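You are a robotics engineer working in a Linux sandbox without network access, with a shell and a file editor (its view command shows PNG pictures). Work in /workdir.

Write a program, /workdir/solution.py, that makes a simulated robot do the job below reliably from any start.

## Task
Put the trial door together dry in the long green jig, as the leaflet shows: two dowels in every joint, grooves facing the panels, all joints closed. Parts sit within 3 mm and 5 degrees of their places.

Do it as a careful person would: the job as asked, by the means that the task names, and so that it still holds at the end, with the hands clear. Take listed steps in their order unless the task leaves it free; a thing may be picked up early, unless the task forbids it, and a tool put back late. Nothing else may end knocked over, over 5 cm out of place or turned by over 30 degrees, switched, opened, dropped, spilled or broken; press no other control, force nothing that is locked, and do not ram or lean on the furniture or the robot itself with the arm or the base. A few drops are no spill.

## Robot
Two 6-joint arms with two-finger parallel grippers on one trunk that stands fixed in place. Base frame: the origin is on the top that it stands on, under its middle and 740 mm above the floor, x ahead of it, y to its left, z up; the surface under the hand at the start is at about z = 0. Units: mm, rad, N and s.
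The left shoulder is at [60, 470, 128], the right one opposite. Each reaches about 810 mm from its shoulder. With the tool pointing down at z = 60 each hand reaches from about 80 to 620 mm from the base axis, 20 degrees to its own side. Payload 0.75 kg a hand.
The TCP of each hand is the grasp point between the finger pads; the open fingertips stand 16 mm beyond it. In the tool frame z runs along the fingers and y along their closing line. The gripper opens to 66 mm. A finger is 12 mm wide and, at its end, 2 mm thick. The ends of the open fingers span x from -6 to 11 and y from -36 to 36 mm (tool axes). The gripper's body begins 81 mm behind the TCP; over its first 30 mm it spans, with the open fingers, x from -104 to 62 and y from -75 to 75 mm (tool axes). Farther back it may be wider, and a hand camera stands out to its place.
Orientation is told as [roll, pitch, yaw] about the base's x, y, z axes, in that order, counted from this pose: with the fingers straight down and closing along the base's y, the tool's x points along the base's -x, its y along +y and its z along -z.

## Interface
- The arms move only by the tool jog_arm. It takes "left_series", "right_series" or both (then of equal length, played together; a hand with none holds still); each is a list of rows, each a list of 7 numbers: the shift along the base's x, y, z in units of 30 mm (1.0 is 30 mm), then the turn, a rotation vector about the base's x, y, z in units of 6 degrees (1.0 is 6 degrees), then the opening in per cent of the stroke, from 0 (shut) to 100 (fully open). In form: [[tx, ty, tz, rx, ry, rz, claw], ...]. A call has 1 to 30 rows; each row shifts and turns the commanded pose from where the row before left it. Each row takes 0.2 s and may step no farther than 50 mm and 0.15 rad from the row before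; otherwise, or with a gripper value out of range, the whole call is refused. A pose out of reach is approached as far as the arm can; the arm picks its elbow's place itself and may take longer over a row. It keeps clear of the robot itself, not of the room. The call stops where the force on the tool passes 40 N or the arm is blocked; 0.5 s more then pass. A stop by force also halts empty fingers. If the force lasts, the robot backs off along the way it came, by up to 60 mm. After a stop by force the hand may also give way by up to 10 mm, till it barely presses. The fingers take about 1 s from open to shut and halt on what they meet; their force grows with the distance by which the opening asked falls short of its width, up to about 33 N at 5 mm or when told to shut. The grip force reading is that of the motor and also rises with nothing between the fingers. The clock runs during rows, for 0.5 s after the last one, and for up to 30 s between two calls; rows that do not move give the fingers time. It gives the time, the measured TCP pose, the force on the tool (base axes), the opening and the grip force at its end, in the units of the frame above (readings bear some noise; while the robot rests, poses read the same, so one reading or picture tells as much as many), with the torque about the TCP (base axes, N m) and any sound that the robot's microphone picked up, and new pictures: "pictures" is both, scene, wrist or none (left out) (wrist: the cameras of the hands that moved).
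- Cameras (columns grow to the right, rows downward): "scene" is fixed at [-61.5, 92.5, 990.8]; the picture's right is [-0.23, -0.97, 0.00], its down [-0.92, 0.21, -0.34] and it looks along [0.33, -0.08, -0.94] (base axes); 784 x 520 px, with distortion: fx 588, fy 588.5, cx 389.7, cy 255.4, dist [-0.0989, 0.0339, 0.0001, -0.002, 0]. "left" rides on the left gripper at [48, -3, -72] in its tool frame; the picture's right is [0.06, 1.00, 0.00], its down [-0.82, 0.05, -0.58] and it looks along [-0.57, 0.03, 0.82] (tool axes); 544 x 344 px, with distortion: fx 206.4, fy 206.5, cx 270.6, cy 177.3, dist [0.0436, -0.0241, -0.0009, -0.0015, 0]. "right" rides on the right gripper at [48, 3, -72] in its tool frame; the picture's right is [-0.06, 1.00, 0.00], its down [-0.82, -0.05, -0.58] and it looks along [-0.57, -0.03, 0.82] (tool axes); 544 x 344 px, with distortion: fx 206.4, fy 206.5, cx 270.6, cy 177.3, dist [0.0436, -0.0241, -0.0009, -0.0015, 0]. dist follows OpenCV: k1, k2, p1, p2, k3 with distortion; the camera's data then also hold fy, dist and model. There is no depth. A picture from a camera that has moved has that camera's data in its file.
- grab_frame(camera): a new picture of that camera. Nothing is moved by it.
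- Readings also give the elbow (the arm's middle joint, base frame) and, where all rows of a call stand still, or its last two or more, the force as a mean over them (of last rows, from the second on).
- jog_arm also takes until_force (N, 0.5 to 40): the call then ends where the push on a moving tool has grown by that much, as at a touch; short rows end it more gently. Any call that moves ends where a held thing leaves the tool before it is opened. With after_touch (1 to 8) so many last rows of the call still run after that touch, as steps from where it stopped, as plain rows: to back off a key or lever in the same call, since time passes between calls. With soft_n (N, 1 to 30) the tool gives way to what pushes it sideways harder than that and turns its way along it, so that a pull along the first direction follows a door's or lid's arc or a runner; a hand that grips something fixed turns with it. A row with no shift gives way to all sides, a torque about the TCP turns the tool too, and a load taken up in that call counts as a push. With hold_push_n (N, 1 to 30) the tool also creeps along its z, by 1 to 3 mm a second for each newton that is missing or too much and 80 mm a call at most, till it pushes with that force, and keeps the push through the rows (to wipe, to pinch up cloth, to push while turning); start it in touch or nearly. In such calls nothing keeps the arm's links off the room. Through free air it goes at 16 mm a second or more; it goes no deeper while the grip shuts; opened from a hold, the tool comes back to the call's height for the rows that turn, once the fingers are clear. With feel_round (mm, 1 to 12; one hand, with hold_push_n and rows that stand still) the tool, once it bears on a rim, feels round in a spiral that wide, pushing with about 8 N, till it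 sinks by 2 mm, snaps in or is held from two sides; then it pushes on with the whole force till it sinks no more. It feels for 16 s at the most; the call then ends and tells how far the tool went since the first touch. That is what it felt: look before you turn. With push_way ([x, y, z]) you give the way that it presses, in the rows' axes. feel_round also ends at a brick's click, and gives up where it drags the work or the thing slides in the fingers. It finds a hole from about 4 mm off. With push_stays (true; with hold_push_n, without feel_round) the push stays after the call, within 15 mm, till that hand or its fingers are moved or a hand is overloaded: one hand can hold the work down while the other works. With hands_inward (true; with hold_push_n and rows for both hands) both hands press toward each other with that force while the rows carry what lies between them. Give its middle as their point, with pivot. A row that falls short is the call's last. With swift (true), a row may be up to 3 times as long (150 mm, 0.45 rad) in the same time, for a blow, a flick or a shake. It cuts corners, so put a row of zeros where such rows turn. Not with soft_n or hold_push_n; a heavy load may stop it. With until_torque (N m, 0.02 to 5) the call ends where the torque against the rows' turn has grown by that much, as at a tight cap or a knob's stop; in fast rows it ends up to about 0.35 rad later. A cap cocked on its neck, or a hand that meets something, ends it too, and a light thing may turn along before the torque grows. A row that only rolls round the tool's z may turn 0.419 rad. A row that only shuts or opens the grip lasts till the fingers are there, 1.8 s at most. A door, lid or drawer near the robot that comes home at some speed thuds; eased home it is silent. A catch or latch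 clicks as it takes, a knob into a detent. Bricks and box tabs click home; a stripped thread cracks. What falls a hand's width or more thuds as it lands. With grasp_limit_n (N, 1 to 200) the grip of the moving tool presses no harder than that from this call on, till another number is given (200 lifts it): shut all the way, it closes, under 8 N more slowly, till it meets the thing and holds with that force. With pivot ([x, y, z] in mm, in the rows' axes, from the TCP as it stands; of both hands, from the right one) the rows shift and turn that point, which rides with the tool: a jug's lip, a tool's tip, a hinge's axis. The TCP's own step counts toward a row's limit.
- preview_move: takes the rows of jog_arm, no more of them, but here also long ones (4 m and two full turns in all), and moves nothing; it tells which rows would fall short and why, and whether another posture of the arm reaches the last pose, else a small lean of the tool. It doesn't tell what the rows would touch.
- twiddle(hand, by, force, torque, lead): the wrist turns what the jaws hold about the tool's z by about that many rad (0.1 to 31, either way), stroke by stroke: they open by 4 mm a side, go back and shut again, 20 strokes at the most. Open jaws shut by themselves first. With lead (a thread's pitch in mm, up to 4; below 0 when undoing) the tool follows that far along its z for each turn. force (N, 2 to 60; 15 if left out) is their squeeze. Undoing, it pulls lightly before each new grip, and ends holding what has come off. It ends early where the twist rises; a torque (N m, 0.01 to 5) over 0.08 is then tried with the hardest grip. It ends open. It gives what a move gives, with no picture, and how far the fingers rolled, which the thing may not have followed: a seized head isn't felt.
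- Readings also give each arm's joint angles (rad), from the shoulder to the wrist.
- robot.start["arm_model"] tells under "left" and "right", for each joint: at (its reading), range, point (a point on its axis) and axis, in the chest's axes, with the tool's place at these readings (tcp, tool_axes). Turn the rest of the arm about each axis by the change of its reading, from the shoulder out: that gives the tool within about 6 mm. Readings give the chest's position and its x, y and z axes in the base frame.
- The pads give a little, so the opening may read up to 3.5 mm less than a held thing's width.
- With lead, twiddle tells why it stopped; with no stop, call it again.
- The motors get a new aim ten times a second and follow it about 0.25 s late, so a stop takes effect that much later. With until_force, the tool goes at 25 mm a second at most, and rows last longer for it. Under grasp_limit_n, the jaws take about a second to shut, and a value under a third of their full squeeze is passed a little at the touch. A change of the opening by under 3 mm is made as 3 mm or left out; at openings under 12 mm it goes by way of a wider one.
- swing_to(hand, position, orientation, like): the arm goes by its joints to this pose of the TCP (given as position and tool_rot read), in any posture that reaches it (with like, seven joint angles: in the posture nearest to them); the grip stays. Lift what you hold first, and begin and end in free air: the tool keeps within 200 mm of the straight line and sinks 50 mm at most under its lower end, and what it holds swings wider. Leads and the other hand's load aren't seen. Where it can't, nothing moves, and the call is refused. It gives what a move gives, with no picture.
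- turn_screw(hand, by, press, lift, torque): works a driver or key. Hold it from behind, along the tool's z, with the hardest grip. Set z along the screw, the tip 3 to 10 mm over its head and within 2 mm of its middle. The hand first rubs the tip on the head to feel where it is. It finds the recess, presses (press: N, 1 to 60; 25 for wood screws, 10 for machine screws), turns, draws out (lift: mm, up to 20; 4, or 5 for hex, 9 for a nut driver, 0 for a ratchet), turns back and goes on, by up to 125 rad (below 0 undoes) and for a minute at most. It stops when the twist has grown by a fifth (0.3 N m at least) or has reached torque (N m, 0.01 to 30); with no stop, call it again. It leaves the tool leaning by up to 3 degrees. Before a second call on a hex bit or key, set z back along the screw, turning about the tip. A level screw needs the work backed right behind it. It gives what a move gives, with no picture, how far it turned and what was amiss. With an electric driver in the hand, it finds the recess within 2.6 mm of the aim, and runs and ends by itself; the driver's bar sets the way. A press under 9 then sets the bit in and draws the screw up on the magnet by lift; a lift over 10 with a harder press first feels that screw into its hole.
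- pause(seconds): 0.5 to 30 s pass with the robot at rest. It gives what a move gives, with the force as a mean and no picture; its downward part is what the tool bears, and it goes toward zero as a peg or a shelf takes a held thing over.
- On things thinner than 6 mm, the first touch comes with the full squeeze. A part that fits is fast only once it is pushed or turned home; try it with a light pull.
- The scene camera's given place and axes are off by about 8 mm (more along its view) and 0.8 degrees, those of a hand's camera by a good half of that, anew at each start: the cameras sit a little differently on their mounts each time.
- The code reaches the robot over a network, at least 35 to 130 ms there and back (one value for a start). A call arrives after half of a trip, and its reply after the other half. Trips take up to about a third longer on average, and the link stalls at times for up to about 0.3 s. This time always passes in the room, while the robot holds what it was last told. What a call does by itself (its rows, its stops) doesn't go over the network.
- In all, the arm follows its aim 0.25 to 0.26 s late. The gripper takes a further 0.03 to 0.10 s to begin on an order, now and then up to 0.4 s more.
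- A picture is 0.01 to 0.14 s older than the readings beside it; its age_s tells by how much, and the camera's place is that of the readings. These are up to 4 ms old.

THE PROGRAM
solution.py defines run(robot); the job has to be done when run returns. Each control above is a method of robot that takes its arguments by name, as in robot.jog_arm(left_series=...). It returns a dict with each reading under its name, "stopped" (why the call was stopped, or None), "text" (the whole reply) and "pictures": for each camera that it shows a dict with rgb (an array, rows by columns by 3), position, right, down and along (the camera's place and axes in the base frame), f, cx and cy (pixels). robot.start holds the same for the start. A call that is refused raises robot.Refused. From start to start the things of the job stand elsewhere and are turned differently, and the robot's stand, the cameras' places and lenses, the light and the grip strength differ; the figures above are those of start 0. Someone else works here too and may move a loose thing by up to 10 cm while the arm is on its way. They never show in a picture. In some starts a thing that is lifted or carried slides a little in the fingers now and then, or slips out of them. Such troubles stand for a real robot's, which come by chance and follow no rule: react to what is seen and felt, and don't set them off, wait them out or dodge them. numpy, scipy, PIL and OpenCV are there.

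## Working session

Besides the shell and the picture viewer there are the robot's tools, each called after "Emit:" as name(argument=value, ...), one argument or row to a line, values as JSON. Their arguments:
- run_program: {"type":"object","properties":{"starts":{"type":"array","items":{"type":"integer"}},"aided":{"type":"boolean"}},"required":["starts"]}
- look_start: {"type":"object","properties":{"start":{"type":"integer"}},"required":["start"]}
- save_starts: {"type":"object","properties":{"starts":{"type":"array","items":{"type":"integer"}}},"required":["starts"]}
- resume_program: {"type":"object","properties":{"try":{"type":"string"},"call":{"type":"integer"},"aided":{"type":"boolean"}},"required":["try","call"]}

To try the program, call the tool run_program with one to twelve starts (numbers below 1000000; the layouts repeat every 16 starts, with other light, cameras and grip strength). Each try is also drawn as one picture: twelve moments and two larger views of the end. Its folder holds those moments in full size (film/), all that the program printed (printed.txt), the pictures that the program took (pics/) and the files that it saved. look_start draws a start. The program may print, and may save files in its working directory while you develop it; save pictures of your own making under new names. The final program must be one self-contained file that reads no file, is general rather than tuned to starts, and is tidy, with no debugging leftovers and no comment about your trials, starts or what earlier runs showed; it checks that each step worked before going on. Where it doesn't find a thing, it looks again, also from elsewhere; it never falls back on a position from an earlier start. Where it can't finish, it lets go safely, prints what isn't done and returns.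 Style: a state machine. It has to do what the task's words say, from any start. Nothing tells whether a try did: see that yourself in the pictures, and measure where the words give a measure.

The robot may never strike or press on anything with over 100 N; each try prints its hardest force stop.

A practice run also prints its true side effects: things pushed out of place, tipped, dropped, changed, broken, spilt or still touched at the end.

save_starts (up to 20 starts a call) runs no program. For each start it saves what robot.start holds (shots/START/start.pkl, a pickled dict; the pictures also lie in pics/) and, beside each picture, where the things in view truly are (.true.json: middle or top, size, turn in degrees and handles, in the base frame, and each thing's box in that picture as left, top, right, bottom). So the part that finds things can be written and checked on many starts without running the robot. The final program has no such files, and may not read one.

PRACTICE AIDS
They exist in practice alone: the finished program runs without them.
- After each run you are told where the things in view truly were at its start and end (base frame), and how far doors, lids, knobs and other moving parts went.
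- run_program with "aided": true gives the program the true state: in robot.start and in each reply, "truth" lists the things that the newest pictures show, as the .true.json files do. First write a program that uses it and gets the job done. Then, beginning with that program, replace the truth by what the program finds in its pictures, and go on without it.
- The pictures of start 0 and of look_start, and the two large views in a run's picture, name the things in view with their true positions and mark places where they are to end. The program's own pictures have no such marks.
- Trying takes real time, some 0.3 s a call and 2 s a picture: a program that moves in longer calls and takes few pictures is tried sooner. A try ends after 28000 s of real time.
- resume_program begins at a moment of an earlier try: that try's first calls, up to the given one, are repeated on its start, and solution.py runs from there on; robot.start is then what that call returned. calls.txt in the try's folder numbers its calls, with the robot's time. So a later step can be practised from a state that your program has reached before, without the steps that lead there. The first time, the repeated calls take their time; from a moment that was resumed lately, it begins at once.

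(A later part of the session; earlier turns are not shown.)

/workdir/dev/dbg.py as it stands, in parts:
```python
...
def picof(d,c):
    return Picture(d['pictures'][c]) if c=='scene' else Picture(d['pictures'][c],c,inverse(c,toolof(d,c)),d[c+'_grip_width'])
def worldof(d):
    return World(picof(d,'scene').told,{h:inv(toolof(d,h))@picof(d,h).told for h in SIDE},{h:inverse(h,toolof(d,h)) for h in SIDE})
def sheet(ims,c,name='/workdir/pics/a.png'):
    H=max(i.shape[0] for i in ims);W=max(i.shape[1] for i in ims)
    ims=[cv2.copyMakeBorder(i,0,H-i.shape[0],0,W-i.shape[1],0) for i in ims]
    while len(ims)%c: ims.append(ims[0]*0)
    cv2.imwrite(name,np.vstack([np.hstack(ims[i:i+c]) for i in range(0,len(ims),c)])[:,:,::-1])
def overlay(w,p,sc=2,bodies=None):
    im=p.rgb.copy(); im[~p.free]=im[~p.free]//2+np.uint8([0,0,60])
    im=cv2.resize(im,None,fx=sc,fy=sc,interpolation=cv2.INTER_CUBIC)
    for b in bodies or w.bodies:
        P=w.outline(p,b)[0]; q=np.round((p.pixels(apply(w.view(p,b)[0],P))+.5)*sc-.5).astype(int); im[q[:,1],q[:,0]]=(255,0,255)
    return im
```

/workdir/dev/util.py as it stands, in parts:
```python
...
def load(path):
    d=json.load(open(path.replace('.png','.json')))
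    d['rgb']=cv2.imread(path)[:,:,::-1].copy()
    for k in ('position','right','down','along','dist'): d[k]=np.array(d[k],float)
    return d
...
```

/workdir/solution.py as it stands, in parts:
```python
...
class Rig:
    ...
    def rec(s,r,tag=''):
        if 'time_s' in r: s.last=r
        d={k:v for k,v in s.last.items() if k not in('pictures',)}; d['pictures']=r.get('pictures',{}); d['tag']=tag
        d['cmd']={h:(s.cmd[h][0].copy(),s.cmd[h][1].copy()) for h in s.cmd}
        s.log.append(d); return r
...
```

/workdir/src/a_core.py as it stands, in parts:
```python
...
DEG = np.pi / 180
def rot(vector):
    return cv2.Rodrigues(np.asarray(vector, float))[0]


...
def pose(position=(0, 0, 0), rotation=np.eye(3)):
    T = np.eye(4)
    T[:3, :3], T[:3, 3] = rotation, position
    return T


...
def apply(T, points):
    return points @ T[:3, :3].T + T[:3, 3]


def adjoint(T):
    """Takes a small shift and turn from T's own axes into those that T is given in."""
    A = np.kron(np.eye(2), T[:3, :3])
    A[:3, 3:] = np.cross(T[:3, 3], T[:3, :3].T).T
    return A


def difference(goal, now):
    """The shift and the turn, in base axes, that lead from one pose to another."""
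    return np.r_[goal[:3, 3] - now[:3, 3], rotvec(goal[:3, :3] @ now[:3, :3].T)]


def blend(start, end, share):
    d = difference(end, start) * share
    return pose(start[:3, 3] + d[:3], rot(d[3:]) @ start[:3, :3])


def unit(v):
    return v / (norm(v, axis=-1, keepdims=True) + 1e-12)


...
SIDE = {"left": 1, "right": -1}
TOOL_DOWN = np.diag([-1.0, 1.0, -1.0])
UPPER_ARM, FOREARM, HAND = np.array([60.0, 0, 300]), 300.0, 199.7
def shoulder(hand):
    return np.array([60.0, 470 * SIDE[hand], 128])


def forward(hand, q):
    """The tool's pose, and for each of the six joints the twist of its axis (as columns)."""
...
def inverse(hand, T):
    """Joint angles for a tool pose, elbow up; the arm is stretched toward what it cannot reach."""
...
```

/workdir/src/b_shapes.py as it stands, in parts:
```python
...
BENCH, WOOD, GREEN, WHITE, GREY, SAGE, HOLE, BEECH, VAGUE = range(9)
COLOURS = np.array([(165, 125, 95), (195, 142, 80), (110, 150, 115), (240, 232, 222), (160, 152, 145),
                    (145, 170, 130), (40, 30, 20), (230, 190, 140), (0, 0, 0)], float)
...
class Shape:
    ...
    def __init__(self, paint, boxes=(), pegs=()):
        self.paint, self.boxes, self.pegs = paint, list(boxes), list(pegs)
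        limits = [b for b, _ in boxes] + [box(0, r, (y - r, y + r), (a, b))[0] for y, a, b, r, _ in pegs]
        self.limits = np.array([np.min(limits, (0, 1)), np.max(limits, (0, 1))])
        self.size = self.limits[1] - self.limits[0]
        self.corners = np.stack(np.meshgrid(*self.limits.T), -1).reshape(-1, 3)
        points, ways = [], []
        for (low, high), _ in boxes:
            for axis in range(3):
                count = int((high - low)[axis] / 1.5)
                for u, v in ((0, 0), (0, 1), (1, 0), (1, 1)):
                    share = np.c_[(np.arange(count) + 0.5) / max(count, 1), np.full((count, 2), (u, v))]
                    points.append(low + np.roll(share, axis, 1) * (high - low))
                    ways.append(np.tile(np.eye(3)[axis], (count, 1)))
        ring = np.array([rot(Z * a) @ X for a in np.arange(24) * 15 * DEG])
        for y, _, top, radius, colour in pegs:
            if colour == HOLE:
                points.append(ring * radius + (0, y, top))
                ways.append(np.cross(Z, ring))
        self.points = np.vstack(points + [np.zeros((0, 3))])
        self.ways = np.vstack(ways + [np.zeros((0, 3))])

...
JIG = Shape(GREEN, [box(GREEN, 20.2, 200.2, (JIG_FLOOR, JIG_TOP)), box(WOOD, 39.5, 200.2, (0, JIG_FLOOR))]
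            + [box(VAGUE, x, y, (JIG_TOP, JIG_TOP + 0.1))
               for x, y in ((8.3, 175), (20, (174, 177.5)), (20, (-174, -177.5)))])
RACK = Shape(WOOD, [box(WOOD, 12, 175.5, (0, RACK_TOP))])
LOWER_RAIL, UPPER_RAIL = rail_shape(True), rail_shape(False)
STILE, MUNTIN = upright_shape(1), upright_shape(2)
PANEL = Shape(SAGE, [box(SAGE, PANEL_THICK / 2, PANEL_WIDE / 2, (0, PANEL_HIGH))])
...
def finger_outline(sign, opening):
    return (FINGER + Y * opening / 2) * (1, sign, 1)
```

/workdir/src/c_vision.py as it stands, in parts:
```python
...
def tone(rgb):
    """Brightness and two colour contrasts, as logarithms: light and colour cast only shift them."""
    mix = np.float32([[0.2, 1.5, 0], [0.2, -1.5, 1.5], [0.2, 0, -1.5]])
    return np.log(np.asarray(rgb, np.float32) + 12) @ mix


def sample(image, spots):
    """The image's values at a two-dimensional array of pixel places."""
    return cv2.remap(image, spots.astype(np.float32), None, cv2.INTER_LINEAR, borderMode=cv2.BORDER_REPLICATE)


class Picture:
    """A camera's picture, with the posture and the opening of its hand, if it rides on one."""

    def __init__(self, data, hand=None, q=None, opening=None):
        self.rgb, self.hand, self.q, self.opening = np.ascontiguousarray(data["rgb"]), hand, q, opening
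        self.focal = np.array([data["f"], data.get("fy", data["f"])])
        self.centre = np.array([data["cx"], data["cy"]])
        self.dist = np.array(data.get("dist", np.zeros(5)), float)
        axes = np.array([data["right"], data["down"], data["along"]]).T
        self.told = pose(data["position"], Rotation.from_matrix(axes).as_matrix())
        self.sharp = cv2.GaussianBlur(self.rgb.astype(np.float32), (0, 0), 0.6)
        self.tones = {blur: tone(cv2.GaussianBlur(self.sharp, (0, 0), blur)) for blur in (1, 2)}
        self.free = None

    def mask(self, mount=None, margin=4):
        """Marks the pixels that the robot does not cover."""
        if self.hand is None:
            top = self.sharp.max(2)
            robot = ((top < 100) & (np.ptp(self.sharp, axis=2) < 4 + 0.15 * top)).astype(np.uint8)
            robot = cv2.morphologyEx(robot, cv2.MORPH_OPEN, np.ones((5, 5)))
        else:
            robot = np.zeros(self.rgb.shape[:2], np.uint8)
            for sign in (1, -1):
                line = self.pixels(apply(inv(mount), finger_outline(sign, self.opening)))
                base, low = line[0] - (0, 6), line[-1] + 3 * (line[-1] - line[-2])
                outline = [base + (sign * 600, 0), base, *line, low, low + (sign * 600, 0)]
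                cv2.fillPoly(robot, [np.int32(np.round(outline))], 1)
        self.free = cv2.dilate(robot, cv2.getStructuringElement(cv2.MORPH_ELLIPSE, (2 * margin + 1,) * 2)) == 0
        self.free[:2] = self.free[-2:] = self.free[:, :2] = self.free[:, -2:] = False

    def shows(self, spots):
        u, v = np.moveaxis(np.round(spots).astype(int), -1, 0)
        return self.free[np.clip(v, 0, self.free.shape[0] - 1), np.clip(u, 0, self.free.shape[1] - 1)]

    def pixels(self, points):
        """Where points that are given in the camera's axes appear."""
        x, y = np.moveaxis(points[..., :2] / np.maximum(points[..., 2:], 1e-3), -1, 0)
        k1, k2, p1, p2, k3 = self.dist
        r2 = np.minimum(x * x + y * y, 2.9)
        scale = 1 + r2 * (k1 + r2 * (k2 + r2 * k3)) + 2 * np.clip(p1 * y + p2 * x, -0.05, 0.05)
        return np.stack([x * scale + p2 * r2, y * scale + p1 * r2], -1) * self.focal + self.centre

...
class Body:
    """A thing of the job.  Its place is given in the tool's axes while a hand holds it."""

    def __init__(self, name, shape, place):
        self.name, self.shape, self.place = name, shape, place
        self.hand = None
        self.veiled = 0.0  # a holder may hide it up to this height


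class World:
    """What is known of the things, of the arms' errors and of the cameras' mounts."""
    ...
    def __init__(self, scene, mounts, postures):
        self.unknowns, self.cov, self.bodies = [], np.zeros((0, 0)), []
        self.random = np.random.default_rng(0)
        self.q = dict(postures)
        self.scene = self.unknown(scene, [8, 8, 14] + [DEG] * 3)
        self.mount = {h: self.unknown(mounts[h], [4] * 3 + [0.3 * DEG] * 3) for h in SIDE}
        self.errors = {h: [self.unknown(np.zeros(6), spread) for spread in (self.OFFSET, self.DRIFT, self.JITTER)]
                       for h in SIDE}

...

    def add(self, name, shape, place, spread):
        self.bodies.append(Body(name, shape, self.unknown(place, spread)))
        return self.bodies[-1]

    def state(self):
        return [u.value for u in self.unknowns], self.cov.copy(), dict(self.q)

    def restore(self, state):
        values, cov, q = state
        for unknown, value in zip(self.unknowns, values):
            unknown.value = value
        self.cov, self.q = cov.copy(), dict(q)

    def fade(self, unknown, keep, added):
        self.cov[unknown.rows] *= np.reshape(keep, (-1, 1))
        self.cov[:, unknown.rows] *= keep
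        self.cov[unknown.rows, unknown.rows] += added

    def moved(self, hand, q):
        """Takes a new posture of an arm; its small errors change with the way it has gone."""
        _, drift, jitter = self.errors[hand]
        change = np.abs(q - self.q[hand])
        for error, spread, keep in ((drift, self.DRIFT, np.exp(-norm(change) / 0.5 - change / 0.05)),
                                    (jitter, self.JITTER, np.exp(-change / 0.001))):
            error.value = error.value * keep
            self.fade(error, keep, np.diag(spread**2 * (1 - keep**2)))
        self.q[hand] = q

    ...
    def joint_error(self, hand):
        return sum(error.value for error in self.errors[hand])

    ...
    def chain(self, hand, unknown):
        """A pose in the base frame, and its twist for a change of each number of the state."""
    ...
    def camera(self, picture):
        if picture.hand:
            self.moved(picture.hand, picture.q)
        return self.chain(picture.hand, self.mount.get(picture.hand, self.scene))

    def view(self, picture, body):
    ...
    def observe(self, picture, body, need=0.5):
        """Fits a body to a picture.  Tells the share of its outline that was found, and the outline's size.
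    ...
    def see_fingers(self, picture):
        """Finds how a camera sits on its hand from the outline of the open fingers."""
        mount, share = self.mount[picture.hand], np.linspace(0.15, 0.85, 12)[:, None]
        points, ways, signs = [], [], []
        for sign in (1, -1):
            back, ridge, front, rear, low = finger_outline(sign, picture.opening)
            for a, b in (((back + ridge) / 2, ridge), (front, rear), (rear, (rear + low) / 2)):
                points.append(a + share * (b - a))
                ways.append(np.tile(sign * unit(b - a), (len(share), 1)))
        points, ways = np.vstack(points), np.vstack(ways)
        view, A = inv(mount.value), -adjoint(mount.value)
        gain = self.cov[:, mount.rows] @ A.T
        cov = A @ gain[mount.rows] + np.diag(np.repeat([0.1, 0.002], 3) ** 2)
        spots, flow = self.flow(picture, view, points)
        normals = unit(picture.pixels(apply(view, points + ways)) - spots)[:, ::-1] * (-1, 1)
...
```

View /workdir/pics/a.png

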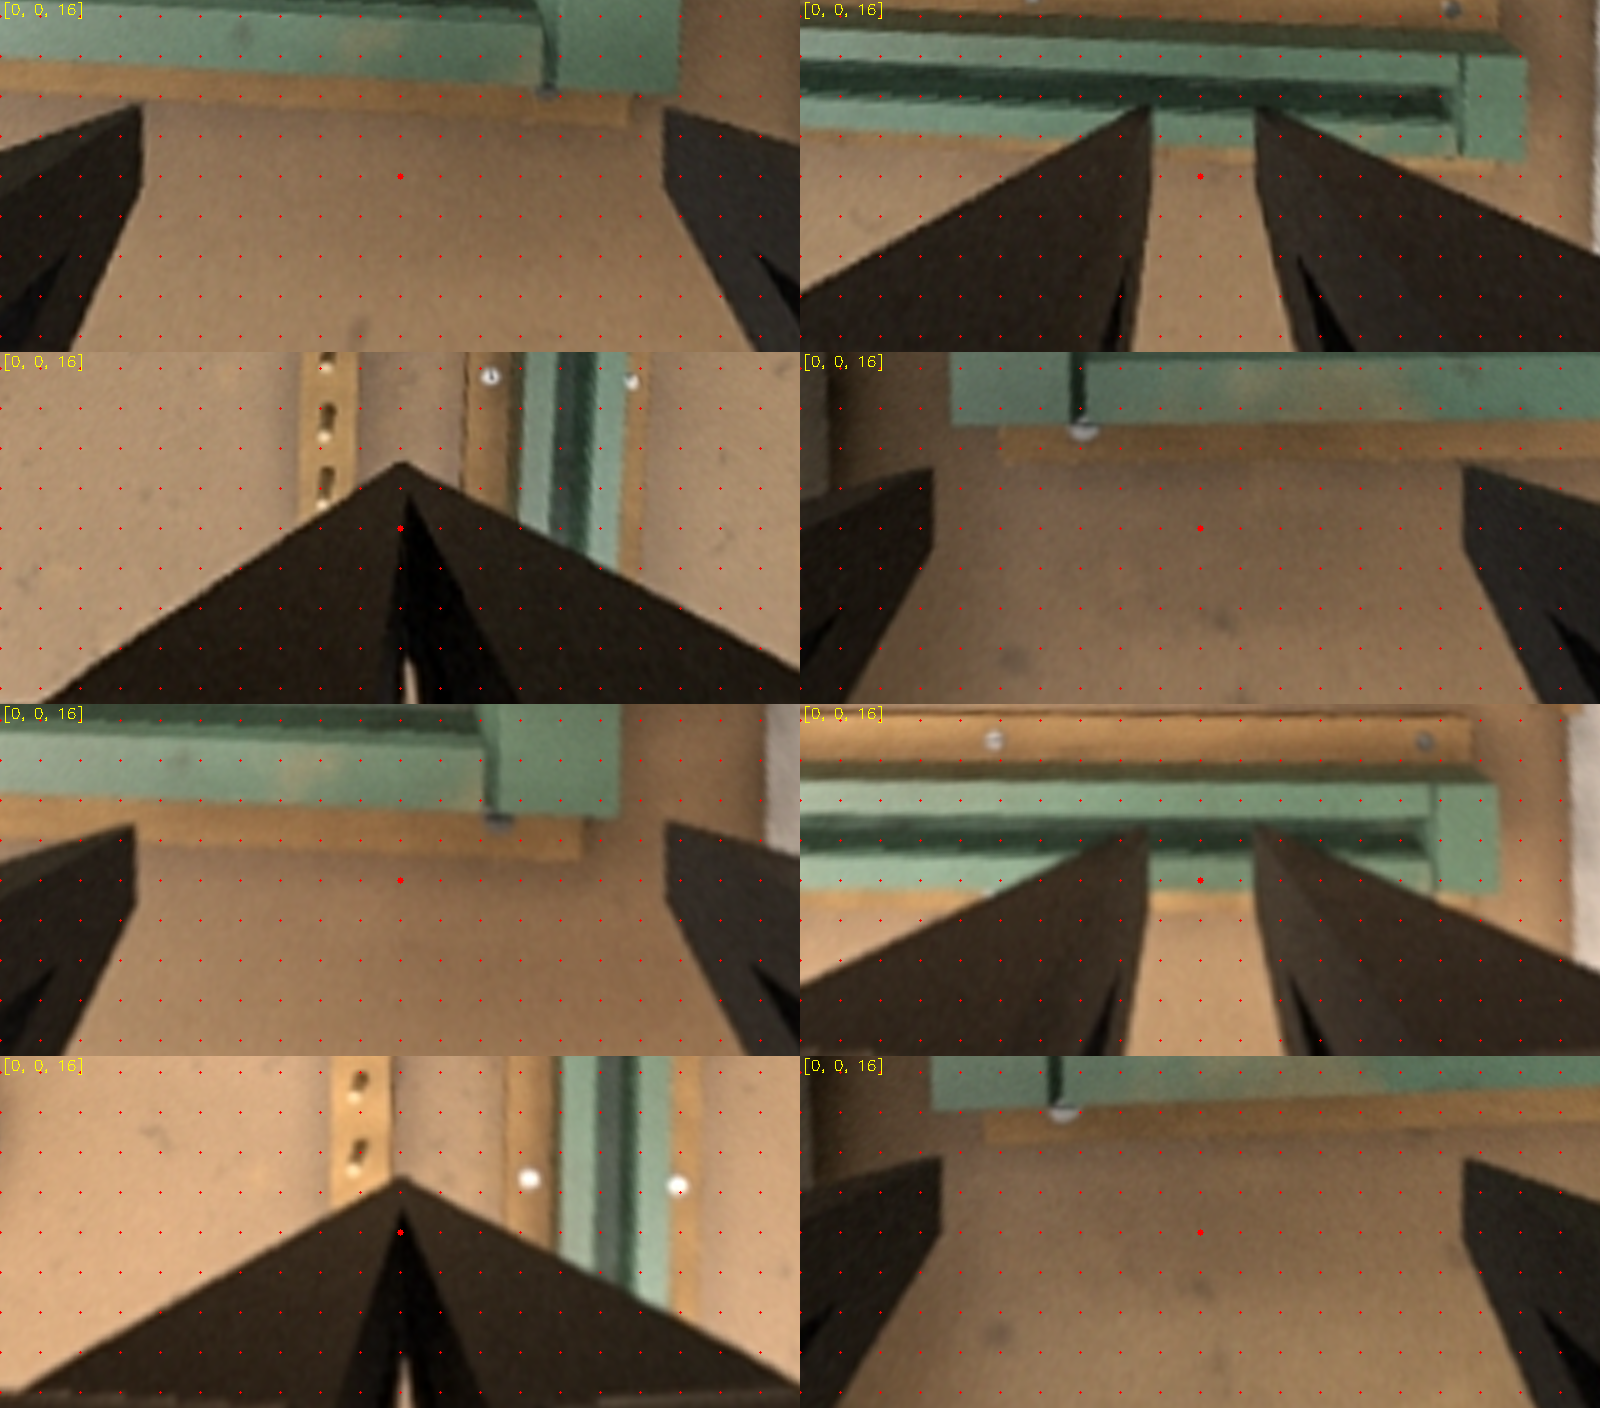

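```bash
cd /workdir; cat >> src/a_core.py <<'E'
def reachable(hand, T):
    """Whether the arm has reach to spare at a pose, and its elbow stays over the bench."""
    q = inverse(hand, T)
    elbow = rot(-SIDE[hand] * Z * q[0]) @ rot(Y * q[1]) @ UPPER_ARM
    return q[2] > 36 * DEG and elbow[1] * SIDE[hand] < 32 and 12 * DEG < q[4] < 121 * DEG and abs(q[5]) < 165 * DEG


def read_pose(reply, hand):
    tilt = Rotation.from_euler("xyz", reply[hand + "_tool_rot"]).as_matrix()
    return pose(reply[hand + "_position"], tilt @ TOOL_DOWN)


def read_posture(reply, hand):
    """The joint readings, refined by the finer reading of the tool's pose."""
    q = np.delete(reply[hand + "_joint angles"], 2)
    tool, axes = forward(hand, q)
    weight = np.repeat([1 / 150, 2.0], 3)
    J = adjoint(pose(-tool[:3, 3])) @ axes * weight[:, None]
    return q + np.linalg.solve(J.T @ J + np.eye(6), J.T @ (weight * difference(read_pose(reply, hand), tool)))


def pointing(heading, tilt=0.0):
    """The tool's axes when its camera looks toward a heading and the fingers are tilted that way too."""
    return rot(Z * heading * DEG) @ rot(-Y * tilt * DEG) @ TOOL_DOWN


E
sed -i 's/\[4\] \* 3 + \[0.3 \* DEG\]/[4, 4, 6] + [0.3 * DEG]/' src/c_vision.py
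sed -i 's/inverse(c,toolof(d,c))/read_posture(d,c)/; s/inverse(h,toolof(d,h))/read_posture(d,h)/' dev/dbg.py
cat > src/e_motion.py <<'E'
# ------------------------------------------------------------------------------------ motion

class Trouble(Exception):
    """A step did not go as it should."""


class Arm:
    """The commanded state of an arm, and the dead band that friction gives each of its joints."""

    def __init__(self, hand, reply):
        self.hand, self.aim, self.opening = hand, read_pose(reply, hand), 66.0
        self.lead_up = np.array([0.14, 0.3, 0.1, 0.16, 0.25, 0.16]) * DEG
        self.lead_down = np.array([-0.14, -1.7, -0.9, -0.16, -0.25, -0.16]) * DEG

    def lead(self, ways):
        """By how much the command has to lead joints that move in these directions."""
        return np.where(ways > 0, self.lead_up, self.lead_down)

    def learn(self, q, travel):
        miss = np.clip(inverse(self.hand, self.aim) - q - self.lead(travel), -0.6 * DEG, 0.6 * DEG)
        miss *= np.abs(travel) > 0.25 * DEG
        self.lead_up += miss * np.where(travel > 0, 0.25, 0.1)
        self.lead_down += miss * np.where(travel > 0, 0.1, 0.25)

    def rows(self, aims):
        rows = []
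        for aim in aims:
            step = difference(aim, self.aim) / np.repeat([30, 6 * DEG], 3)
            rows.append([*map(float, step), float(np.clip(self.opening / 0.66, 0, 100))])
            self.aim = aim
        return rows


class Rig:
    """The robot, moved in true poses: its errors, as far as the world knows them, are allowed for."""

    def __init__(self, robot):
        self.robot, self.reply = robot, robot.start
        self.arms = {h: Arm(h, self.reply) for h in SIDE}
        told = {name: Picture(data).told for name, data in self.reply["pictures"].items()}
        self.world = World(told["scene"], {h: inv(read_pose(self.reply, h)) @ told[h] for h in SIDE},
                           {h: read_posture(self.reply, h) for h in SIDE})

    def take(self, reply):
        self.reply = reply
        for hand in SIDE:
            self.world.moved(hand, read_posture(reply, hand))

    def width(self, hand):
        return self.reply[hand + "_grip_width"]

    def force(self, hand):
        return np.array(self.reply.get(hand + "_mean force", self.reply[hand + "_ft_force"]))

    def picture(self, camera):
        data = self.robot.grab_frame(camera=camera)["pictures"][camera]
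        if camera not in SIDE:
            picture = Picture(data)
            picture.mask()
            return picture
        picture = Picture(data, camera, read_posture(self.reply, camera), self.width(camera))
        picture.mask(self.world.mount[camera].value)
        return picture

    def play(self, aims, **options):
        """Sends commanded poses, one for each row.  Tells whether the call was cut short."""
        count = max(map(len, aims.values()))
        for first in range(0, count, 30):
            series = {h + "_series": self.arms[h].rows((a + a[-1:] * count)[first:min(first + 30, count)])
                      for h, a in aims.items()}
            self.take(self.robot.jog_arm(**series, **options))
            if self.reply["stopped"] or "out of reach" in self.reply["text"]:
                for hand in aims:
                    self.arms[hand].aim = read_pose(self.reply, hand)
                return True
        return False

    def swing(self, hand, goal):
        """Goes to a pose in free air by the joints, which leaves the commanded pose exactly known."""
        aim = forward(hand, inverse(hand, goal) - self.world.joint_error(hand))[0]
        angles = Rotation.from_matrix(aim[:3, :3] @ TOOL_DOWN).as_euler("xyz")
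        like = np.insert(inverse(hand, aim), 2, 0)
        self.take(self.robot.swing_to(hand=hand, position=aim[:3, 3].tolist(), orientation=angles.tolist(),
                                      like=like.tolist()))
        self.arms[hand].aim = aim

    def plan(self, hand, waypoints, step):
        """Commanded poses for straight lines through true poses, and each joint's last stretch of travel."""
        arm, here, error = self.arms[hand], self.world.tool(hand), self.world.joint_error(hand)
        q, command = self.world.q[hand].copy(), inverse(hand, arm.aim)
        aims, travel = [], np.zeros(6)
        for goal in waypoints:
            d = difference(goal, here)
            count = int(np.ceil(max(norm(d[:3]), 250 * norm(d[3:]), 0.01) / step))
            for share in np.arange(1, count + 1) / count:
                change = inverse(hand, blend(here, goal, share)) - error - q
                moves = np.abs(change) > np.where(change * travel > 0, 0.0, 0.07 * DEG)
                travel = np.where(moves, change + travel * (change * travel > 0), travel)
                q += change * moves
                command = np.where(moves, q + arm.lead(change), command)
                aims.append(forward(hand, command)[0])
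            here = goal
        return aims, travel

    def move(self, paths, step=24.0, rest=1):
        """Moves one hand or both through free air."""
        plans = {hand: self.plan(hand, path, step) for hand, path in paths.items()}
        if self.play({hand: aims + aims[-1:] * rest for hand, (aims, _) in plans.items()}):
            raise Trouble("a move was cut short")
        for hand, (_, travel) in plans.items():
            self.arms[hand].learn(self.world.q[hand], travel)

    def go(self, hand, *waypoints, **options):
        self.move({hand: waypoints}, **options)

    def jaws(self, hand, opening, **options):
        self.arms[hand].opening = opening
        self.play({hand: [self.arms[hand].aim] * 3}, **options)


E
cat > dev/rec.py <<'E'
import pickle, time, traceback
np.set_printoptions(precision=2,suppress=True,linewidth=200)
_LOG=open('log.txt','w')
_REC=[]
def log(*a): print('[%d]'%(len(_REC)-1),*a,file=_LOG,flush=True)
class Recorder:
    def __init__(s,robot): s._r=robot; s.start=robot.start; s.Refused=robot.Refused; _REC.append(('start',{},robot.start))
    def __getattr__(s,n):
        def f(**k):
            r=getattr(s._r,n)(**k); _REC.append((n,k,r))
            if r.get('stopped'): log('STOP',r['stopped'][:150])
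            return r
        return f
def _pack():
    out=[]
    for n,k,r in _REC:
        r=dict(r); r['pictures']={c:dict(p,rgb=cv2.imencode('.png',np.ascontiguousarray(p['rgb']))[1]) for c,p in (r.get('pictures') or {}).items()}
        out.append((n,k,r))
    pickle.dump(out,open('rec.pkl','wb'))
def recorded(main):
    def run(robot):
        t0=time.time()
        try: main(Recorder(robot))
        except Exception: log(traceback.format_exc()); print(traceback.format_exc()[-300:])
        log('real',time.time()-t0); _pack()
    return run
E
cat >> dev/dbg.py <<'E'
def loadrec(run):
    R=pickle.load(open(f'/workdir/runs/{run}/rec.pkl','rb')); out=[]; last=None
    for n,k,r in R:
        if 'time_s' in r: last=r
        d=dict(last); d.update(call=n,args=k,text=r['text'],pictures={c:dict(p,rgb=cv2.imdecode(p['rgb'],1)) for c,p in r['pictures'].items()}); out.append(d)
    return out
def extra(t): return [l for l in t.split('\n') if not l.startswith(('left_','right_','chest','time_s')) and 'joints allow' not in l]
E
cat > dev/e4.py <<'E'
@recorded
def run(robot):
    g=Rig(robot); w=g.world
    g.go('left',pose(Z*max(0,300-w.tool('left')[2,3]))@w.tool('left'))
    g.swing('left',pose((400,460,300),pointing(0)))
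    g.swing('right',pose((330,-560,300),pointing(0)))
    g.picture('scene')
    J=np.array([320,25,0])
    for p,hd,t in [((20,170,260),0,0),((60,290,290),-90,0),((30,190,270),50,0),((-30,130,140),0,25),((-20,150,120),-70,0),((0,170,200),-90,30),((130,190,260),-20,0)]:
        G={h:[pose(J+np.array(p)*(1,s,1),pointing(hd*s,t))] for h,s in SIDE.items()}
        log([reachable(h,G[h][0]) for h in G])
        g.move(G,rest=2)
        for h in SIDE: g.picture(h); log(h,difference(G[h][0],w.tool(h))/[1,1,1,DEG,DEG,DEG],g.arms[h].lead_up/DEG,g.arms[h].lead_down/DEG)
    log(robot.preview_move(left_series=[[0,0,0,0,0,0,100]]))
E
cat src/[a-z]_*.py dev/rec.py dev/e4.py > solution.py
```

```text
(no output)
```

Emit:
run_program(
  starts=[0,1,2,3,4,5,6,7,8,10,11,14],
)

```text
start 0: the program ran to its end; ended at 36 s after 26 calls; force stops 0; side effects: none; picture: runs/007_start0/film.png
truly, at the start (base frame, mm): 
truly, at the end (base frame, mm):

start 1: the program ran to its end; ended at 32 s after 26 calls; force stops 0; side effects: none; picture: runs/007_start1/film.png
truly, at the start (base frame, mm): 
truly, at the end (base frame, mm):

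start 2: the program ran to its end; ended at 37 s after 26 calls; force stops 0; side effects: none; picture: runs/007_start2/film.png
truly, at the start (base frame, mm): 
truly, at the end (base frame, mm):

start 3: the program ran to its end; ended at 34 s after 26 calls; force stops 0; side effects: none; picture: runs/007_start3/film.png
truly, at the start (base frame, mm): 
truly, at the end (base frame, mm):

start 4: the program ran to its end; ended at 33 s after 26 calls; force stops 0; side effects: none; picture: runs/007_start4/film.png
truly, at the start (base frame, mm): 
truly, at the end (base frame, mm):

start 5: the program ran to its end; ended at 35 s after 26 calls; force stops 0; side effects: none; picture: runs/007_start5/film.png
truly, at the start (base frame, mm): 
truly, at the end (base frame, mm):

start 6: the program ran to its end; ended at 33 s after 26 calls; force stops 0; side effects: none; picture: runs/007_start6/film.png
truly, at the start (base frame, mm): 
truly, at the end (base frame, mm):

start 7: the program ran to its end; ended at 35 s after 26 calls; force stops 0; side effects: none; picture: runs/007_start7/film.png
truly, at the start (base frame, mm): 
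truly, at the end (base frame, mm):

start 8: the program ran to its end; ended at 34 s after 26 calls; force stops 0; side effects: none; picture: runs/007_start8/film.png
truly, at the start (base frame, mm): 
truly, at the end (base frame, mm):

start 10: the program ran to its end; ended at 36 s after 26 calls; force stops 0; side effects: none; picture: runs/007_start10/film.png
truly, at the start (base frame, mm): 
truly, at the end (base frame, mm):

start 11: the program ran to its end; ended at 34 s after 26 calls; force stops 0; side effects: none; picture: runs/007_start11/film.png
truly, at the start (base frame, mm): 
truly, at the end (base frame, mm):

start 14: the program ran to its end; ended at 34 s after 26 calls; force stops 0; side effects: none; picture: runs/007_start14/film.png
truly, at the start (base frame, mm): 
truly, at the end (base frame, mm):
```

```bash
cd /workdir; cut -c1-330 runs/007_start2/log.txt | grep -v True; tail -qn1 runs/007_*/log.txt | tr '\n' ' '; python3 - <<'E'
exec(open('/workdir/dev/dbg.py').read())
ims=[]
for S in(2,8,5,7):
    R=loadrec(f'007_start{S}')
    if S==2: print([extra(d['text']) for d in R[:7]], R[5].keys())
    d=[d for d in R[1:] if 'scene' in d['pictures']][0]; p=picof(d,'scene'); p.mask()
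    t=p.tones[1]; g=np.stack(np.meshgrid(np.arange(100,500,10.),np.arange(-300,300,10.),[0]),-1).reshape(1,-1,3)
    t=t-np.median(sample(t,p.pixels(apply(inv(p.told),g)))[0],0)
    v=np.clip(128+t*[200,-200,-200],0,255).astype(np.uint8); v[~p.free]=0
    ims+=[cv2.resize(p.rgb,None,fx=.5,fy=.5,interpolation=cv2.INTER_AREA),cv2.resize(v,None,fx=.5,fy=.5,interpolation=cv2.INTER_AREA)]
sheet(ims,4)
E
```

```text
[6] left [-0.2   0.19  3.19 -0.47 -0.31 -0.22] [0.13 0.23 0.13 0.16 0.23 0.1 ] [-0.15 -1.73 -0.82 -0.16 -0.27 -0.19]
[7] right [-0.78 -0.72  3.54  0.24 -0.3   0.17] [0.15 0.2  0.09 0.15 0.28 0.13] [-0.13 -1.74 -0.93 -0.18 -0.24 -0.17]
[9] left [ 0.3   1.56  0.99 -0.11 -0.29 -0.1 ] [0.1  0.2  0.14 0.16 0.19 0.06] [-0.2  -1.79 -0.79 -0.16 -0.29 -0.27]
[10] right [-0.83 -0.13  2.81  0.29 -0.71 -0.02] [0.16 0.14 0.14 0.15 0.19 0.14] [-0.1  -1.88 -0.91 -0.18 -0.27 -0.15]
[12] left [-0.78  0.58  1.77 -0.2   0.   -0.11] [0.09 0.15 0.14 0.16 0.2  0.02] [-0.21 -1.82 -0.8  -0.16 -0.25 -0.29]
[13] right [-0.91 -1.66  2.07  0.29 -0.02  0.07] [0.13 0.02 0.17 0.17 0.19 0.09] [-0.12 -1.93 -0.83 -0.13 -0.27 -0.16]
[15] left [ 0.6  -0.56  0.37 -0.17 -0.13  0.06] [0.08 0.15 0.12 0.15 0.19 0.04] [-0.21 -1.81 -0.81 -0.18 -0.28 -0.25]
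[16] right [ 0.63 -0.63  2.76  0.21 -0.45 -0.2 ] [ 0.14 -0.07  0.18  0.13  0.2   0.13] [-0.11 -1.97 -0.83 -0.23 -0.25 -0.07]
[18] left [ 0.3   0.2   0.03  0.07 -0.28  0.01] [0.09 0.13 0.13 0.08 0.16 0.06] [-0.19 -1.82 -0.78 -0.21 -0.3  -0.21]
[19] right [-1.11 -0.29  0.85  0.08 -0.22  0.11] [ 0.16 -0.15  0.21  0.09  0.15  0.14] [-0.07 -2.   -0.75 -0.25 -0.27 -0.04]
[21] left [ 0.21 -0.26 -1.07 -0.21  0.33  0.1 ] [0.07 0.15 0.16 0.19 0.15 0.04] [-0.23 -1.78 -0.77 -0.17 -0.3  -0.25]
[22] right [-0.14 -0.47  1.36  0.24 -0.1   0.24] [ 0.14 -0.16  0.22  0.16  0.17  0.09] [-0.11 -2.05 -0.75 -0.22 -0.24 -0.16]
[24] left [-1.45 -0.11  2.85 -0.21 -0.58 -0.17] [0.09 0.   0.22 0.17 0.03 0.03] [-0.19 -1.84 -0.63 -0.2  -0.35 -0.26]
[25] right [-1.67 -0.37  2.37  0.25 -0.14  0.17] [ 0.15 -0.31  0.28  0.17  0.08  0.07] [-0.1  -2.11 -0.6  -0.19 -0.28 -0.17]
[26] {'stopped': None, 'text': 'every row is in reach', 'every row is in reach': '', 'pictures': {}}
[26] real 27.70554256439209
[26] real 24.999688625335693 [26] real 23.87766695022583 [26] real 24.973889589309692 [26] real 26.183186769485474 [26] real 25.283217430114746 [26] real 27.70554256439209 [26] real 27.461116790771484 [26] real 26.718273162841797 [26] real 25.22281002998352 [26] real 26.3551185131073 [26] real 27.538235664367676 [26] real 24.188048362731934 [[], [], [], [], ['taken'], [], ['taken']] dict_keys(['stopped', 'text', 'time_s', 'left_position', 'left_tool_rot', 'left_ft_force', 'left_mean force', 'left_ft_torque', 'left_grip_width', 'left_gripper_force', 'left_joint angles', 'left_elbow', 'right_position', 'right_tool_rot', 'right_ft_force', 'right_mean force', 'right_ft_torque', 'right_grip_width', 'right_gripper_force', 'right_joint angles', 'right_elbow', "left joints allow a turn about the tool's z of", "right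 joints allow a turn about the tool's z of", 'chest position', 'chest axes', 'pictures', 'call', 'args'])
```

View /workdir/pics/a.png

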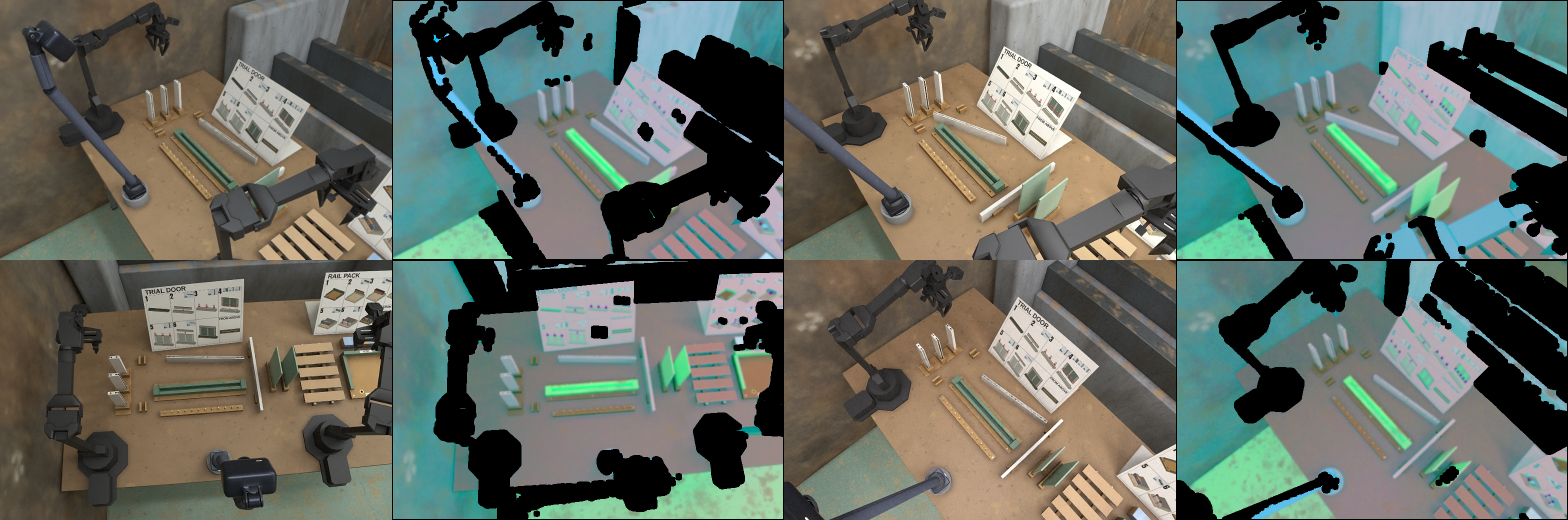

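```bash
cd /workdir; cat >> src/b_shapes.py <<'E'
def arm_hulls(hand, q, opening):
    """Sets of points in the base frame whose convex hulls cover an arm."""
    tool, root = forward(hand, q)[0], shoulder(hand)
    elbow = root + rot(-SIDE[hand] * Z * q[0]) @ rot(Y * q[1]) @ UPPER_ARM
    joints = [root * (1, 1, 0.3), root, elbow, apply(tool, -HAND * Z), apply(tool, -140 * Z)]
    ball = 55 * unit(np.mgrid[-1:2, -1:2, -1:2].reshape(3, -1).T)
    hulls = [np.vstack([a + ball, b + ball]) for a, b in zip(joints, joints[1:])]

    def corners(x, y, z):
        return apply(tool, np.stack(np.meshgrid(x, y, z), -1).reshape(-1, 3))

    for sign in (1, -1):
        sections = (((-2, 8), (0, 1), 16), ((-22, 24), (4, 23), -45), ((-22, 24), (4, 26), -81))
        hulls.append(np.vstack([corners(x, sign * (np.array(y) + opening / 2), z) for x, y, z in sections]))
    return hulls + [corners((-25, 25), (-75, 75), (-81, -111)), corners((-110, 0), (-32, 32), (-81, -160)),
                    corners((0, 64), (-14, 14), (-62, -111))]


E
python3 - <<'E'
s=open('src/c_vision.py').read()
a=s.index("    def mask(self, mount"); b=s.index("    def shows")
s=s[:a]+'''    def cover(self, image, hulls):
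        """Fills in the outlines of convex sets of points that are given in the camera's axes."""
        for hull in hulls:
            points = ((hull + hull[:, None]) / 2).reshape(-1, 3)
            points = points[points[:, 2] > 10]
            if len(points):
                cv2.fillConvexPoly(image, cv2.convexHull(np.int32(np.round(self.pixels(points)))), 1)
        return image

'''+s[b:]
s=s.replace('''"""A camera's picture, with the posture and the opening of its hand, if it rides on one."""

    def __init__(self, data, hand=None, q=None, opening=None):
        self.rgb, self.hand, self.q, self.opening = np.ascontiguousarray(data["rgb"]), hand, q, opening
''','''"""A camera's picture, with the arms' postures and openings at that time."""

    def __init__(self, camera, data, reply):
        self.rgb, self.hand = np.ascontiguousarray(data["rgb"]), camera if camera in SIDE else None
        self.q = {hand: read_posture(reply, hand) for hand in SIDE}
        self.opening = {hand: reply[hand + "_grip_width"] for hand in SIDE}
''')
s=s.replace('''        if picture.hand:
            self.moved(picture.hand, picture.q)
        return self.chain(picture.hand, self.mount.get(picture.hand, self.scene))
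''','''        for hand in SIDE:
            self.moved(hand, picture.q[hand])
        return self.chain(picture.hand, self.mount.get(picture.hand, self.scene))

    def mask(self, picture):
        """Marks the pixels that the robot does not cover."""
        robot, view = np.zeros(picture.rgb.shape[:2], np.uint8), inv(self.camera(picture)[0])
        for hand, opening in picture.opening.items():
            if hand != picture.hand:
                hulls = arm_hulls(hand, self.q[hand] + self.joint_error(hand), opening)
                picture.cover(robot, [apply(view, hull) for hull in hulls])
                continue
            for sign in (1, -1):
                line = picture.pixels(apply(inv(self.mount[hand].value), finger_outline(sign, opening)))
                base, low = line[0] - (0, 6), line[-1] + 3 * (line[-1] - line[-2])
                outline = [base + (sign * 600, 0), base, *line, low, low + (sign * 600, 0)]
                cv2.fillPoly(robot, [np.int32(np.round(outline))], 1)
        robot[[0, -1]] = robot[:, [0, -1]] = 1
        picture.free = cv2.dilate(robot, cv2.getStructuringElement(cv2.MORPH_ELLIPSE, (7, 7))) == 0
        return picture
''')
s=s.replace('''        _, drift, jitter = self.errors[hand]
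''','''        if np.array_equal(q, self.q[hand]):
            return
        _, drift, jitter = self.errors[hand]
''')
s=s.replace("finger_outline(sign, picture.opening)\n","finger_outline(sign, picture.opening[picture.hand])\n")
open('src/c_vision.py','w').write(s)
s=open('src/e_motion.py').read()
a=s.index("        if camera not in SIDE:"); b=s.index("    def play")
s=s[:a]+"        return self.world.mask(Picture(camera, data, self.reply))\n\n"+s[b:]
s=s.replace("Picture(data).told","Picture(name, data, self.reply).told")
open('src/e_motion.py','w').write(s)
s=open('dev/dbg.py').read()
a=s.index("    return Picture("); b=s.index("def worldof")
s=s[:a]+"    return Picture(c,d['pictures'][c],d)\n"+s[b:]
open('dev/dbg.py','w').write(s)
E
cat > src/d_find.py <<'E'
# ---------------------------------------------------------------------------- finding things

CELL = 3.0
BENCH_GRID = np.stack(np.meshgrid(np.arange(30, 660, CELL), np.arange(-500, 500, CELL), 0, indexing="ij"), -1)[:, :, 0]
UNSURE = (4, 4, 3, 0.01, 0.01, 0.04)


def paint_map(world, picture, paint):
    """How much each pixel has the colour of a paint, judged against the colour of the bench."""
    spots = picture.pixels(apply(inv(world.camera(picture)[0]), BENCH_GRID[:150:5, ::5]))
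    shown = picture.shows(spots)
    if shown.sum() < 20:
        return None
    colour = (picture.tones[1] - np.median(sample(picture.tones[1], spots)[shown], 0))[..., 1:]
    wanted = (tone(COLOURS[paint]) - tone(COLOURS[BENCH]))[1:]
    strength = np.clip(colour @ wanted / (wanted @ wanted) * 2.5 - 0.4, 0, 1)
    return np.float32(strength * np.clip((unit(colour) @ unit(wanted) - 0.86) / 0.08, 0, 1))


def footprints(world, pictures, paint, size, heights, count):
    """The likeliest places on the bench for a block of this paint and size that fills these heights."""
    total, views = np.zeros((2,) + BENCH_GRID.shape[:2], np.float32)
    for picture in pictures:
        view, painted = inv(world.camera(picture)[0]), paint_map(world, picture, paint)
        if painted is None:
            continue
        known = picture.cover(0 * painted, [apply(view @ world.place(b), b.shape.corners) for b in world.bodies])
        for height in heights:
            spots = picture.pixels(apply(view, BENCH_GRID + height * Z))
            shown = picture.shows(spots) * (1 - sample(known, spots))
            total += shown * np.log(0.1 + sample(painted, spots))
            views += shown
    filled = np.exp((total + 0.3 * np.log(0.3)) / (views + 0.3))
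    reach = int((norm(size) / 2 + 18) / CELL)
    around = np.moveaxis(np.mgrid[-reach:reach + 1, -reach:reach + 1], 0, -1) * CELL
    best, angles = np.zeros((2,) + filled.shape)
    for angle in np.arange(0, np.pi, 2 * CELL / max(size)):
        outside = (np.abs(around @ rot(Z * angle)[:2, :2]) - np.divide(size, 2)).max(-1)
        inner, ring = np.clip(0.5 - outside / CELL, 0, 1), (outside > 3) & (outside < 15)
        score = cv2.filter2D(filled, -1, np.float32(inner / inner.sum() - ring / ring.sum()))
        angles[score > best] = angle
        best = np.maximum(best, score)
    places = []
    while len(places) < count and best.max() > 0.08:
        cell = np.unravel_index(best.argmax(), best.shape)
        places.append(pose(BENCH_GRID[cell], rot(Z * angles[cell])))
        best[(np.abs(apply(inv(places[-1]), BENCH_GRID)[..., :2]) < np.divide(size, 2) + 15).all(-1)] = 0
    return places


def try_body(world, pictures, shape, place, spread, veiled):
    """Fits a shape near a place.  Tells the body, and how many edge points speak for and against it."""
    body = world.add(shape, place, spread)
    body.veiled = veiled
    shares, counts = np.array([world.observe(picture, body) for picture in pictures]).T
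    return body, shares @ counts, (1 - shares) @ counts


def recognise(world, pictures, guesses, spread=UNSURE, veiled=0.0):
    """Adds that one of the guessed shapes and places to the world which the pictures bear out best."""
    before, best, best_score = world.state(), None, 8.0
    for shape, place in guesses:
        body, found, missed = try_body(world, pictures, shape, place, spread, veiled)
        log('   try', shape.size, place[:3, 3], found, missed)
        if found - missed > best_score:
            best, best_score = (body, world.state()), found - missed
        world.restore(before)
    if best is None:
        return None
    world.restore(best[1])
    return best[0]


def find_standing(world, pictures, shapes, count, foot=0.0, veiled=0.0, spread=UNSURE):
    """Finds so many things that stand upright and have one of these shapes, which are alike in size."""
    size, found = shapes[0].size, []
    heights = np.linspace(max(veiled, 0.4 * size[2]), foot + size[2] - 3, 3)
    for place in footprints(world, pictures, shapes[0].paint, shapes[0].footprint, heights, count + 3):
        guesses = [(shape, place @ pose(foot * Z, rot(Z * half_turn)))
                   for shape in shapes for half_turn in ((0, np.pi) if shape is STILE else (0,))]
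        body = recognise(world, pictures, guesses, spread, veiled)
        found += [body] * (body is not None)
        if len(found) == count:
            break
    return found


E
python3 - <<'E'
s=open('/workdir/src/c_vision.py').read()
s=s.replace('''    def __init__(self, name, shape, place):
        self.name, self.shape, self.place = name, shape, place''','''    def __init__(self, shape, place):
        self.shape, self.place = shape, place''')
s=s.replace("def add(self, name, shape","def add(self, shape").replace("Body(name, shape","Body(shape")
a=s.index("    def state"); b=s.index("    def fade")
s=s[:a]+'''    def state(self):
        return {u: u.value for u in self.unknowns}, self.cov.copy(), dict(self.q), list(self.bodies)

    def restore(self, state):
        values, cov, q, bodies = state
        self.unknowns, self.cov, self.q, self.bodies = list(values), cov.copy(), dict(q), list(bodies)
        for unknown, value in values.items():
            unknown.value = value

'''+s[b:]
open('/workdir/src/c_vision.py','w').write(s)
s=open('/workdir/src/b_shapes.py').read()
s=s.replace("        self.corners =","        self.footprint = np.ptp([b for b, p in boxes if p == paint] or limits, (0, 1))[:2]\n        self.corners =")
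open('/workdir/src/b_shapes.py','w').write(s)
E
cat > /tmp/t.py <<'E'
exec(open('/workdir/dev/dbg.py').read())
log=print if len(sys.argv)<3 else (lambda *a:None)
for S in map(int,sys.argv[1:]):
    t0=time.time()
    R=loadrec(f'007_start{S}'); w=worldof(R[0]); P=[picof(d,c) for d in R[1:] for c in d['pictures']]
    for p in P[1:3]: w.see_fingers(p)
    for p in P: w.mask(p)
    fix=(10,30,1.5,.002,.002,.05)
    jig,=find_standing(w,P[:1],[JIG],1,spread=fix); rack,=find_standing(w,P[:1],[RACK],1,spread=fix)
    o=[[w.observe(p,b) for b in(jig,rack)] for p in P[1:]]; log(np.array(o)[:,:,0].T,np.array(o)[:,:,1].T)
    for p in P: w.mask(p)
    Q=P[3:7]+P[1:3]+P[13:]+P[:1]
    rails=find_standing(w,Q,[LOWER_RAIL,UPPER_RAIL],2,3,22)
    ups=find_standing(w,Q,[STILE,MUNTIN],3,6,36)
    pan=find_standing(w,Q,[PANEL],2,12,36,(4,4,8,.01,.01,.04))
    J=w.place(jig); J=J@pose(rotation=rot(Z*np.pi*(J[0,0]<0)))
    f=lambda T:'%s %s'%(np.round(T[:3,3],1),np.round(Rotation.from_matrix(T[:3,:3]).as_euler('xyz',degrees=True),1))
    print(S,f(J),'t=%.0f'%(time.time()-t0),len(rails),len(ups),len(pan),[f(inv(J)@w.place(b)) for b in rails if b.shape is LOWER_RAIL],[('M' if b.shape is MUNTIN else '+-'[int(w.place(b)[1,1]<0)]) for b in sorted(ups,key=lambda b:w.place(b)[0,3])],[round(float(w.place(b)[2,3]),1) for b in pan])
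    for b in w.bodies[1:]: log(b.shape.size,f(inv(J)@w.place(b)))
    log([w.errors[h][0].value/DEG for h in SIDE])
sheet([overlay(w,p,1.5)[:400] for p in P[3:7]],2)
E
python3 /tmp/t.py 0
```

```text
   try [ 79.  400.4  35.5] [336. -11.   0.] 413.0 27.000000000000014
   try [ 24.  351.   19.4] [231. -17.   0.] 174.0 23.000000000000004
[[0.91 0.93 0.82 0.59 0.95 0.98 0.96 1.   0.71 0.77 0.85 0.93 0.89 0.89]
 [0.   0.   0.67 0.7  0.   0.96 0.   0.   0.92 0.93 0.72 0.72 0.   0.  ]] [[490. 484. 204. 231. 141. 203. 468. 640. 579. 583. 308. 286. 253. 114.]
 [  0.   0.  73.  69.   0.  24.   0.   0.  78. 110. 152. 131.   0.   0.]]
   try [ 12.   346.    42.05] [366. 250.   3.] 1002.0 103.00000000000001
   try [ 12. 346.  42.] [366. 250.   3.] 623.0 240.0
   try [ 12.   346.    42.05] [ 381. -248.    3.] 684.0 705.0
   try [ 12. 346.  42.] [ 381. -248.    3.] 847.0 14.999999999999986
   try [ 12.    42.   180.05] [30. 10.  6.] 16.0 57.0
   try [ 12.    42.   180.05] [30. 10.  6.] 18.0 53.0
   try [ 12.    42.   180.05] [30. 10.  6.] 18.0 57.0
   try [ 12.    42.   180.05] [414. 334.   6.] 380.0 31.000000000000007
   try [ 12.    42.   180.05] [414. 334.   6.] 414.0 45.0
   try [ 12.    42.   180.05] [414. 334.   6.] 382.0 46.0
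   try [ 12.    42.   180.05] [264. 334.   6.] 400.0 42.99999999999999
   try [ 12.    42.   180.05] [264. 334.   6.] 409.0 26.000000000000007
   try [ 12.    42.   180.05] [264. 334.   6.] 415.0 42.00000000000001
   try [ 12.    42.   180.05] [339. 334.   6.] 431.0 26.000000000000007
   try [ 12.    42.   180.05] [339. 334.   6.] 451.0 25.0
   try [ 12.    42.   180.05] [339. 334.   6.] 446.0 26.000000000000004
   try [  5. 118. 188.] [ 357. -368.   12.] 191.0 102.0
   try [  5. 118. 188.] [ 360. -323.   12.] 293.0 16.999999999999993
0 [325.    0.3  -0. ] [-0.1  0.   1. ] t=8 2 3 2 ['[ 45.5 249.    3.6] [-0.3 -0.3 90.1]'] ['-', '-', '-'] [7.9, 6.3]
[ 24.  351.   19.4] [-99.9  -0.1   0.2] [0.1 0.  0. ]
[ 12.   346.    42.05] [ 45.5 249.    3.6] [-0.3 -0.3 90.1]
[ 12. 346.  42.] [  46.1 -248.2    6.1] [-0.1  0.1 90. ]
[ 12.    42.   180.05] [ 95.1 335.1   6.9] [  0.1   0.3 180. ]
[ 12.    42.   180.05] [-55.2 334.6   7.3] [   0.1    0.2 -179.7]
[ 12.    42.   180.05] [ 20.  334.5   7.3] [  0.1   0.3 179.9]
[  5. 118. 188.] [  29.7 -374.2    7.4] [ 0.1 -1.  89.7]
[  5. 118. 188.] [  29.4 -316.3    5.9] [ 0.2  0.8 89.7]
[array([-2.38, -0.22, -0.02,  3.49,  1.22, -0.25]), array([ 0.4 , -0.13,  0.06, -0.11, -2.6 ,  0.48])]
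```

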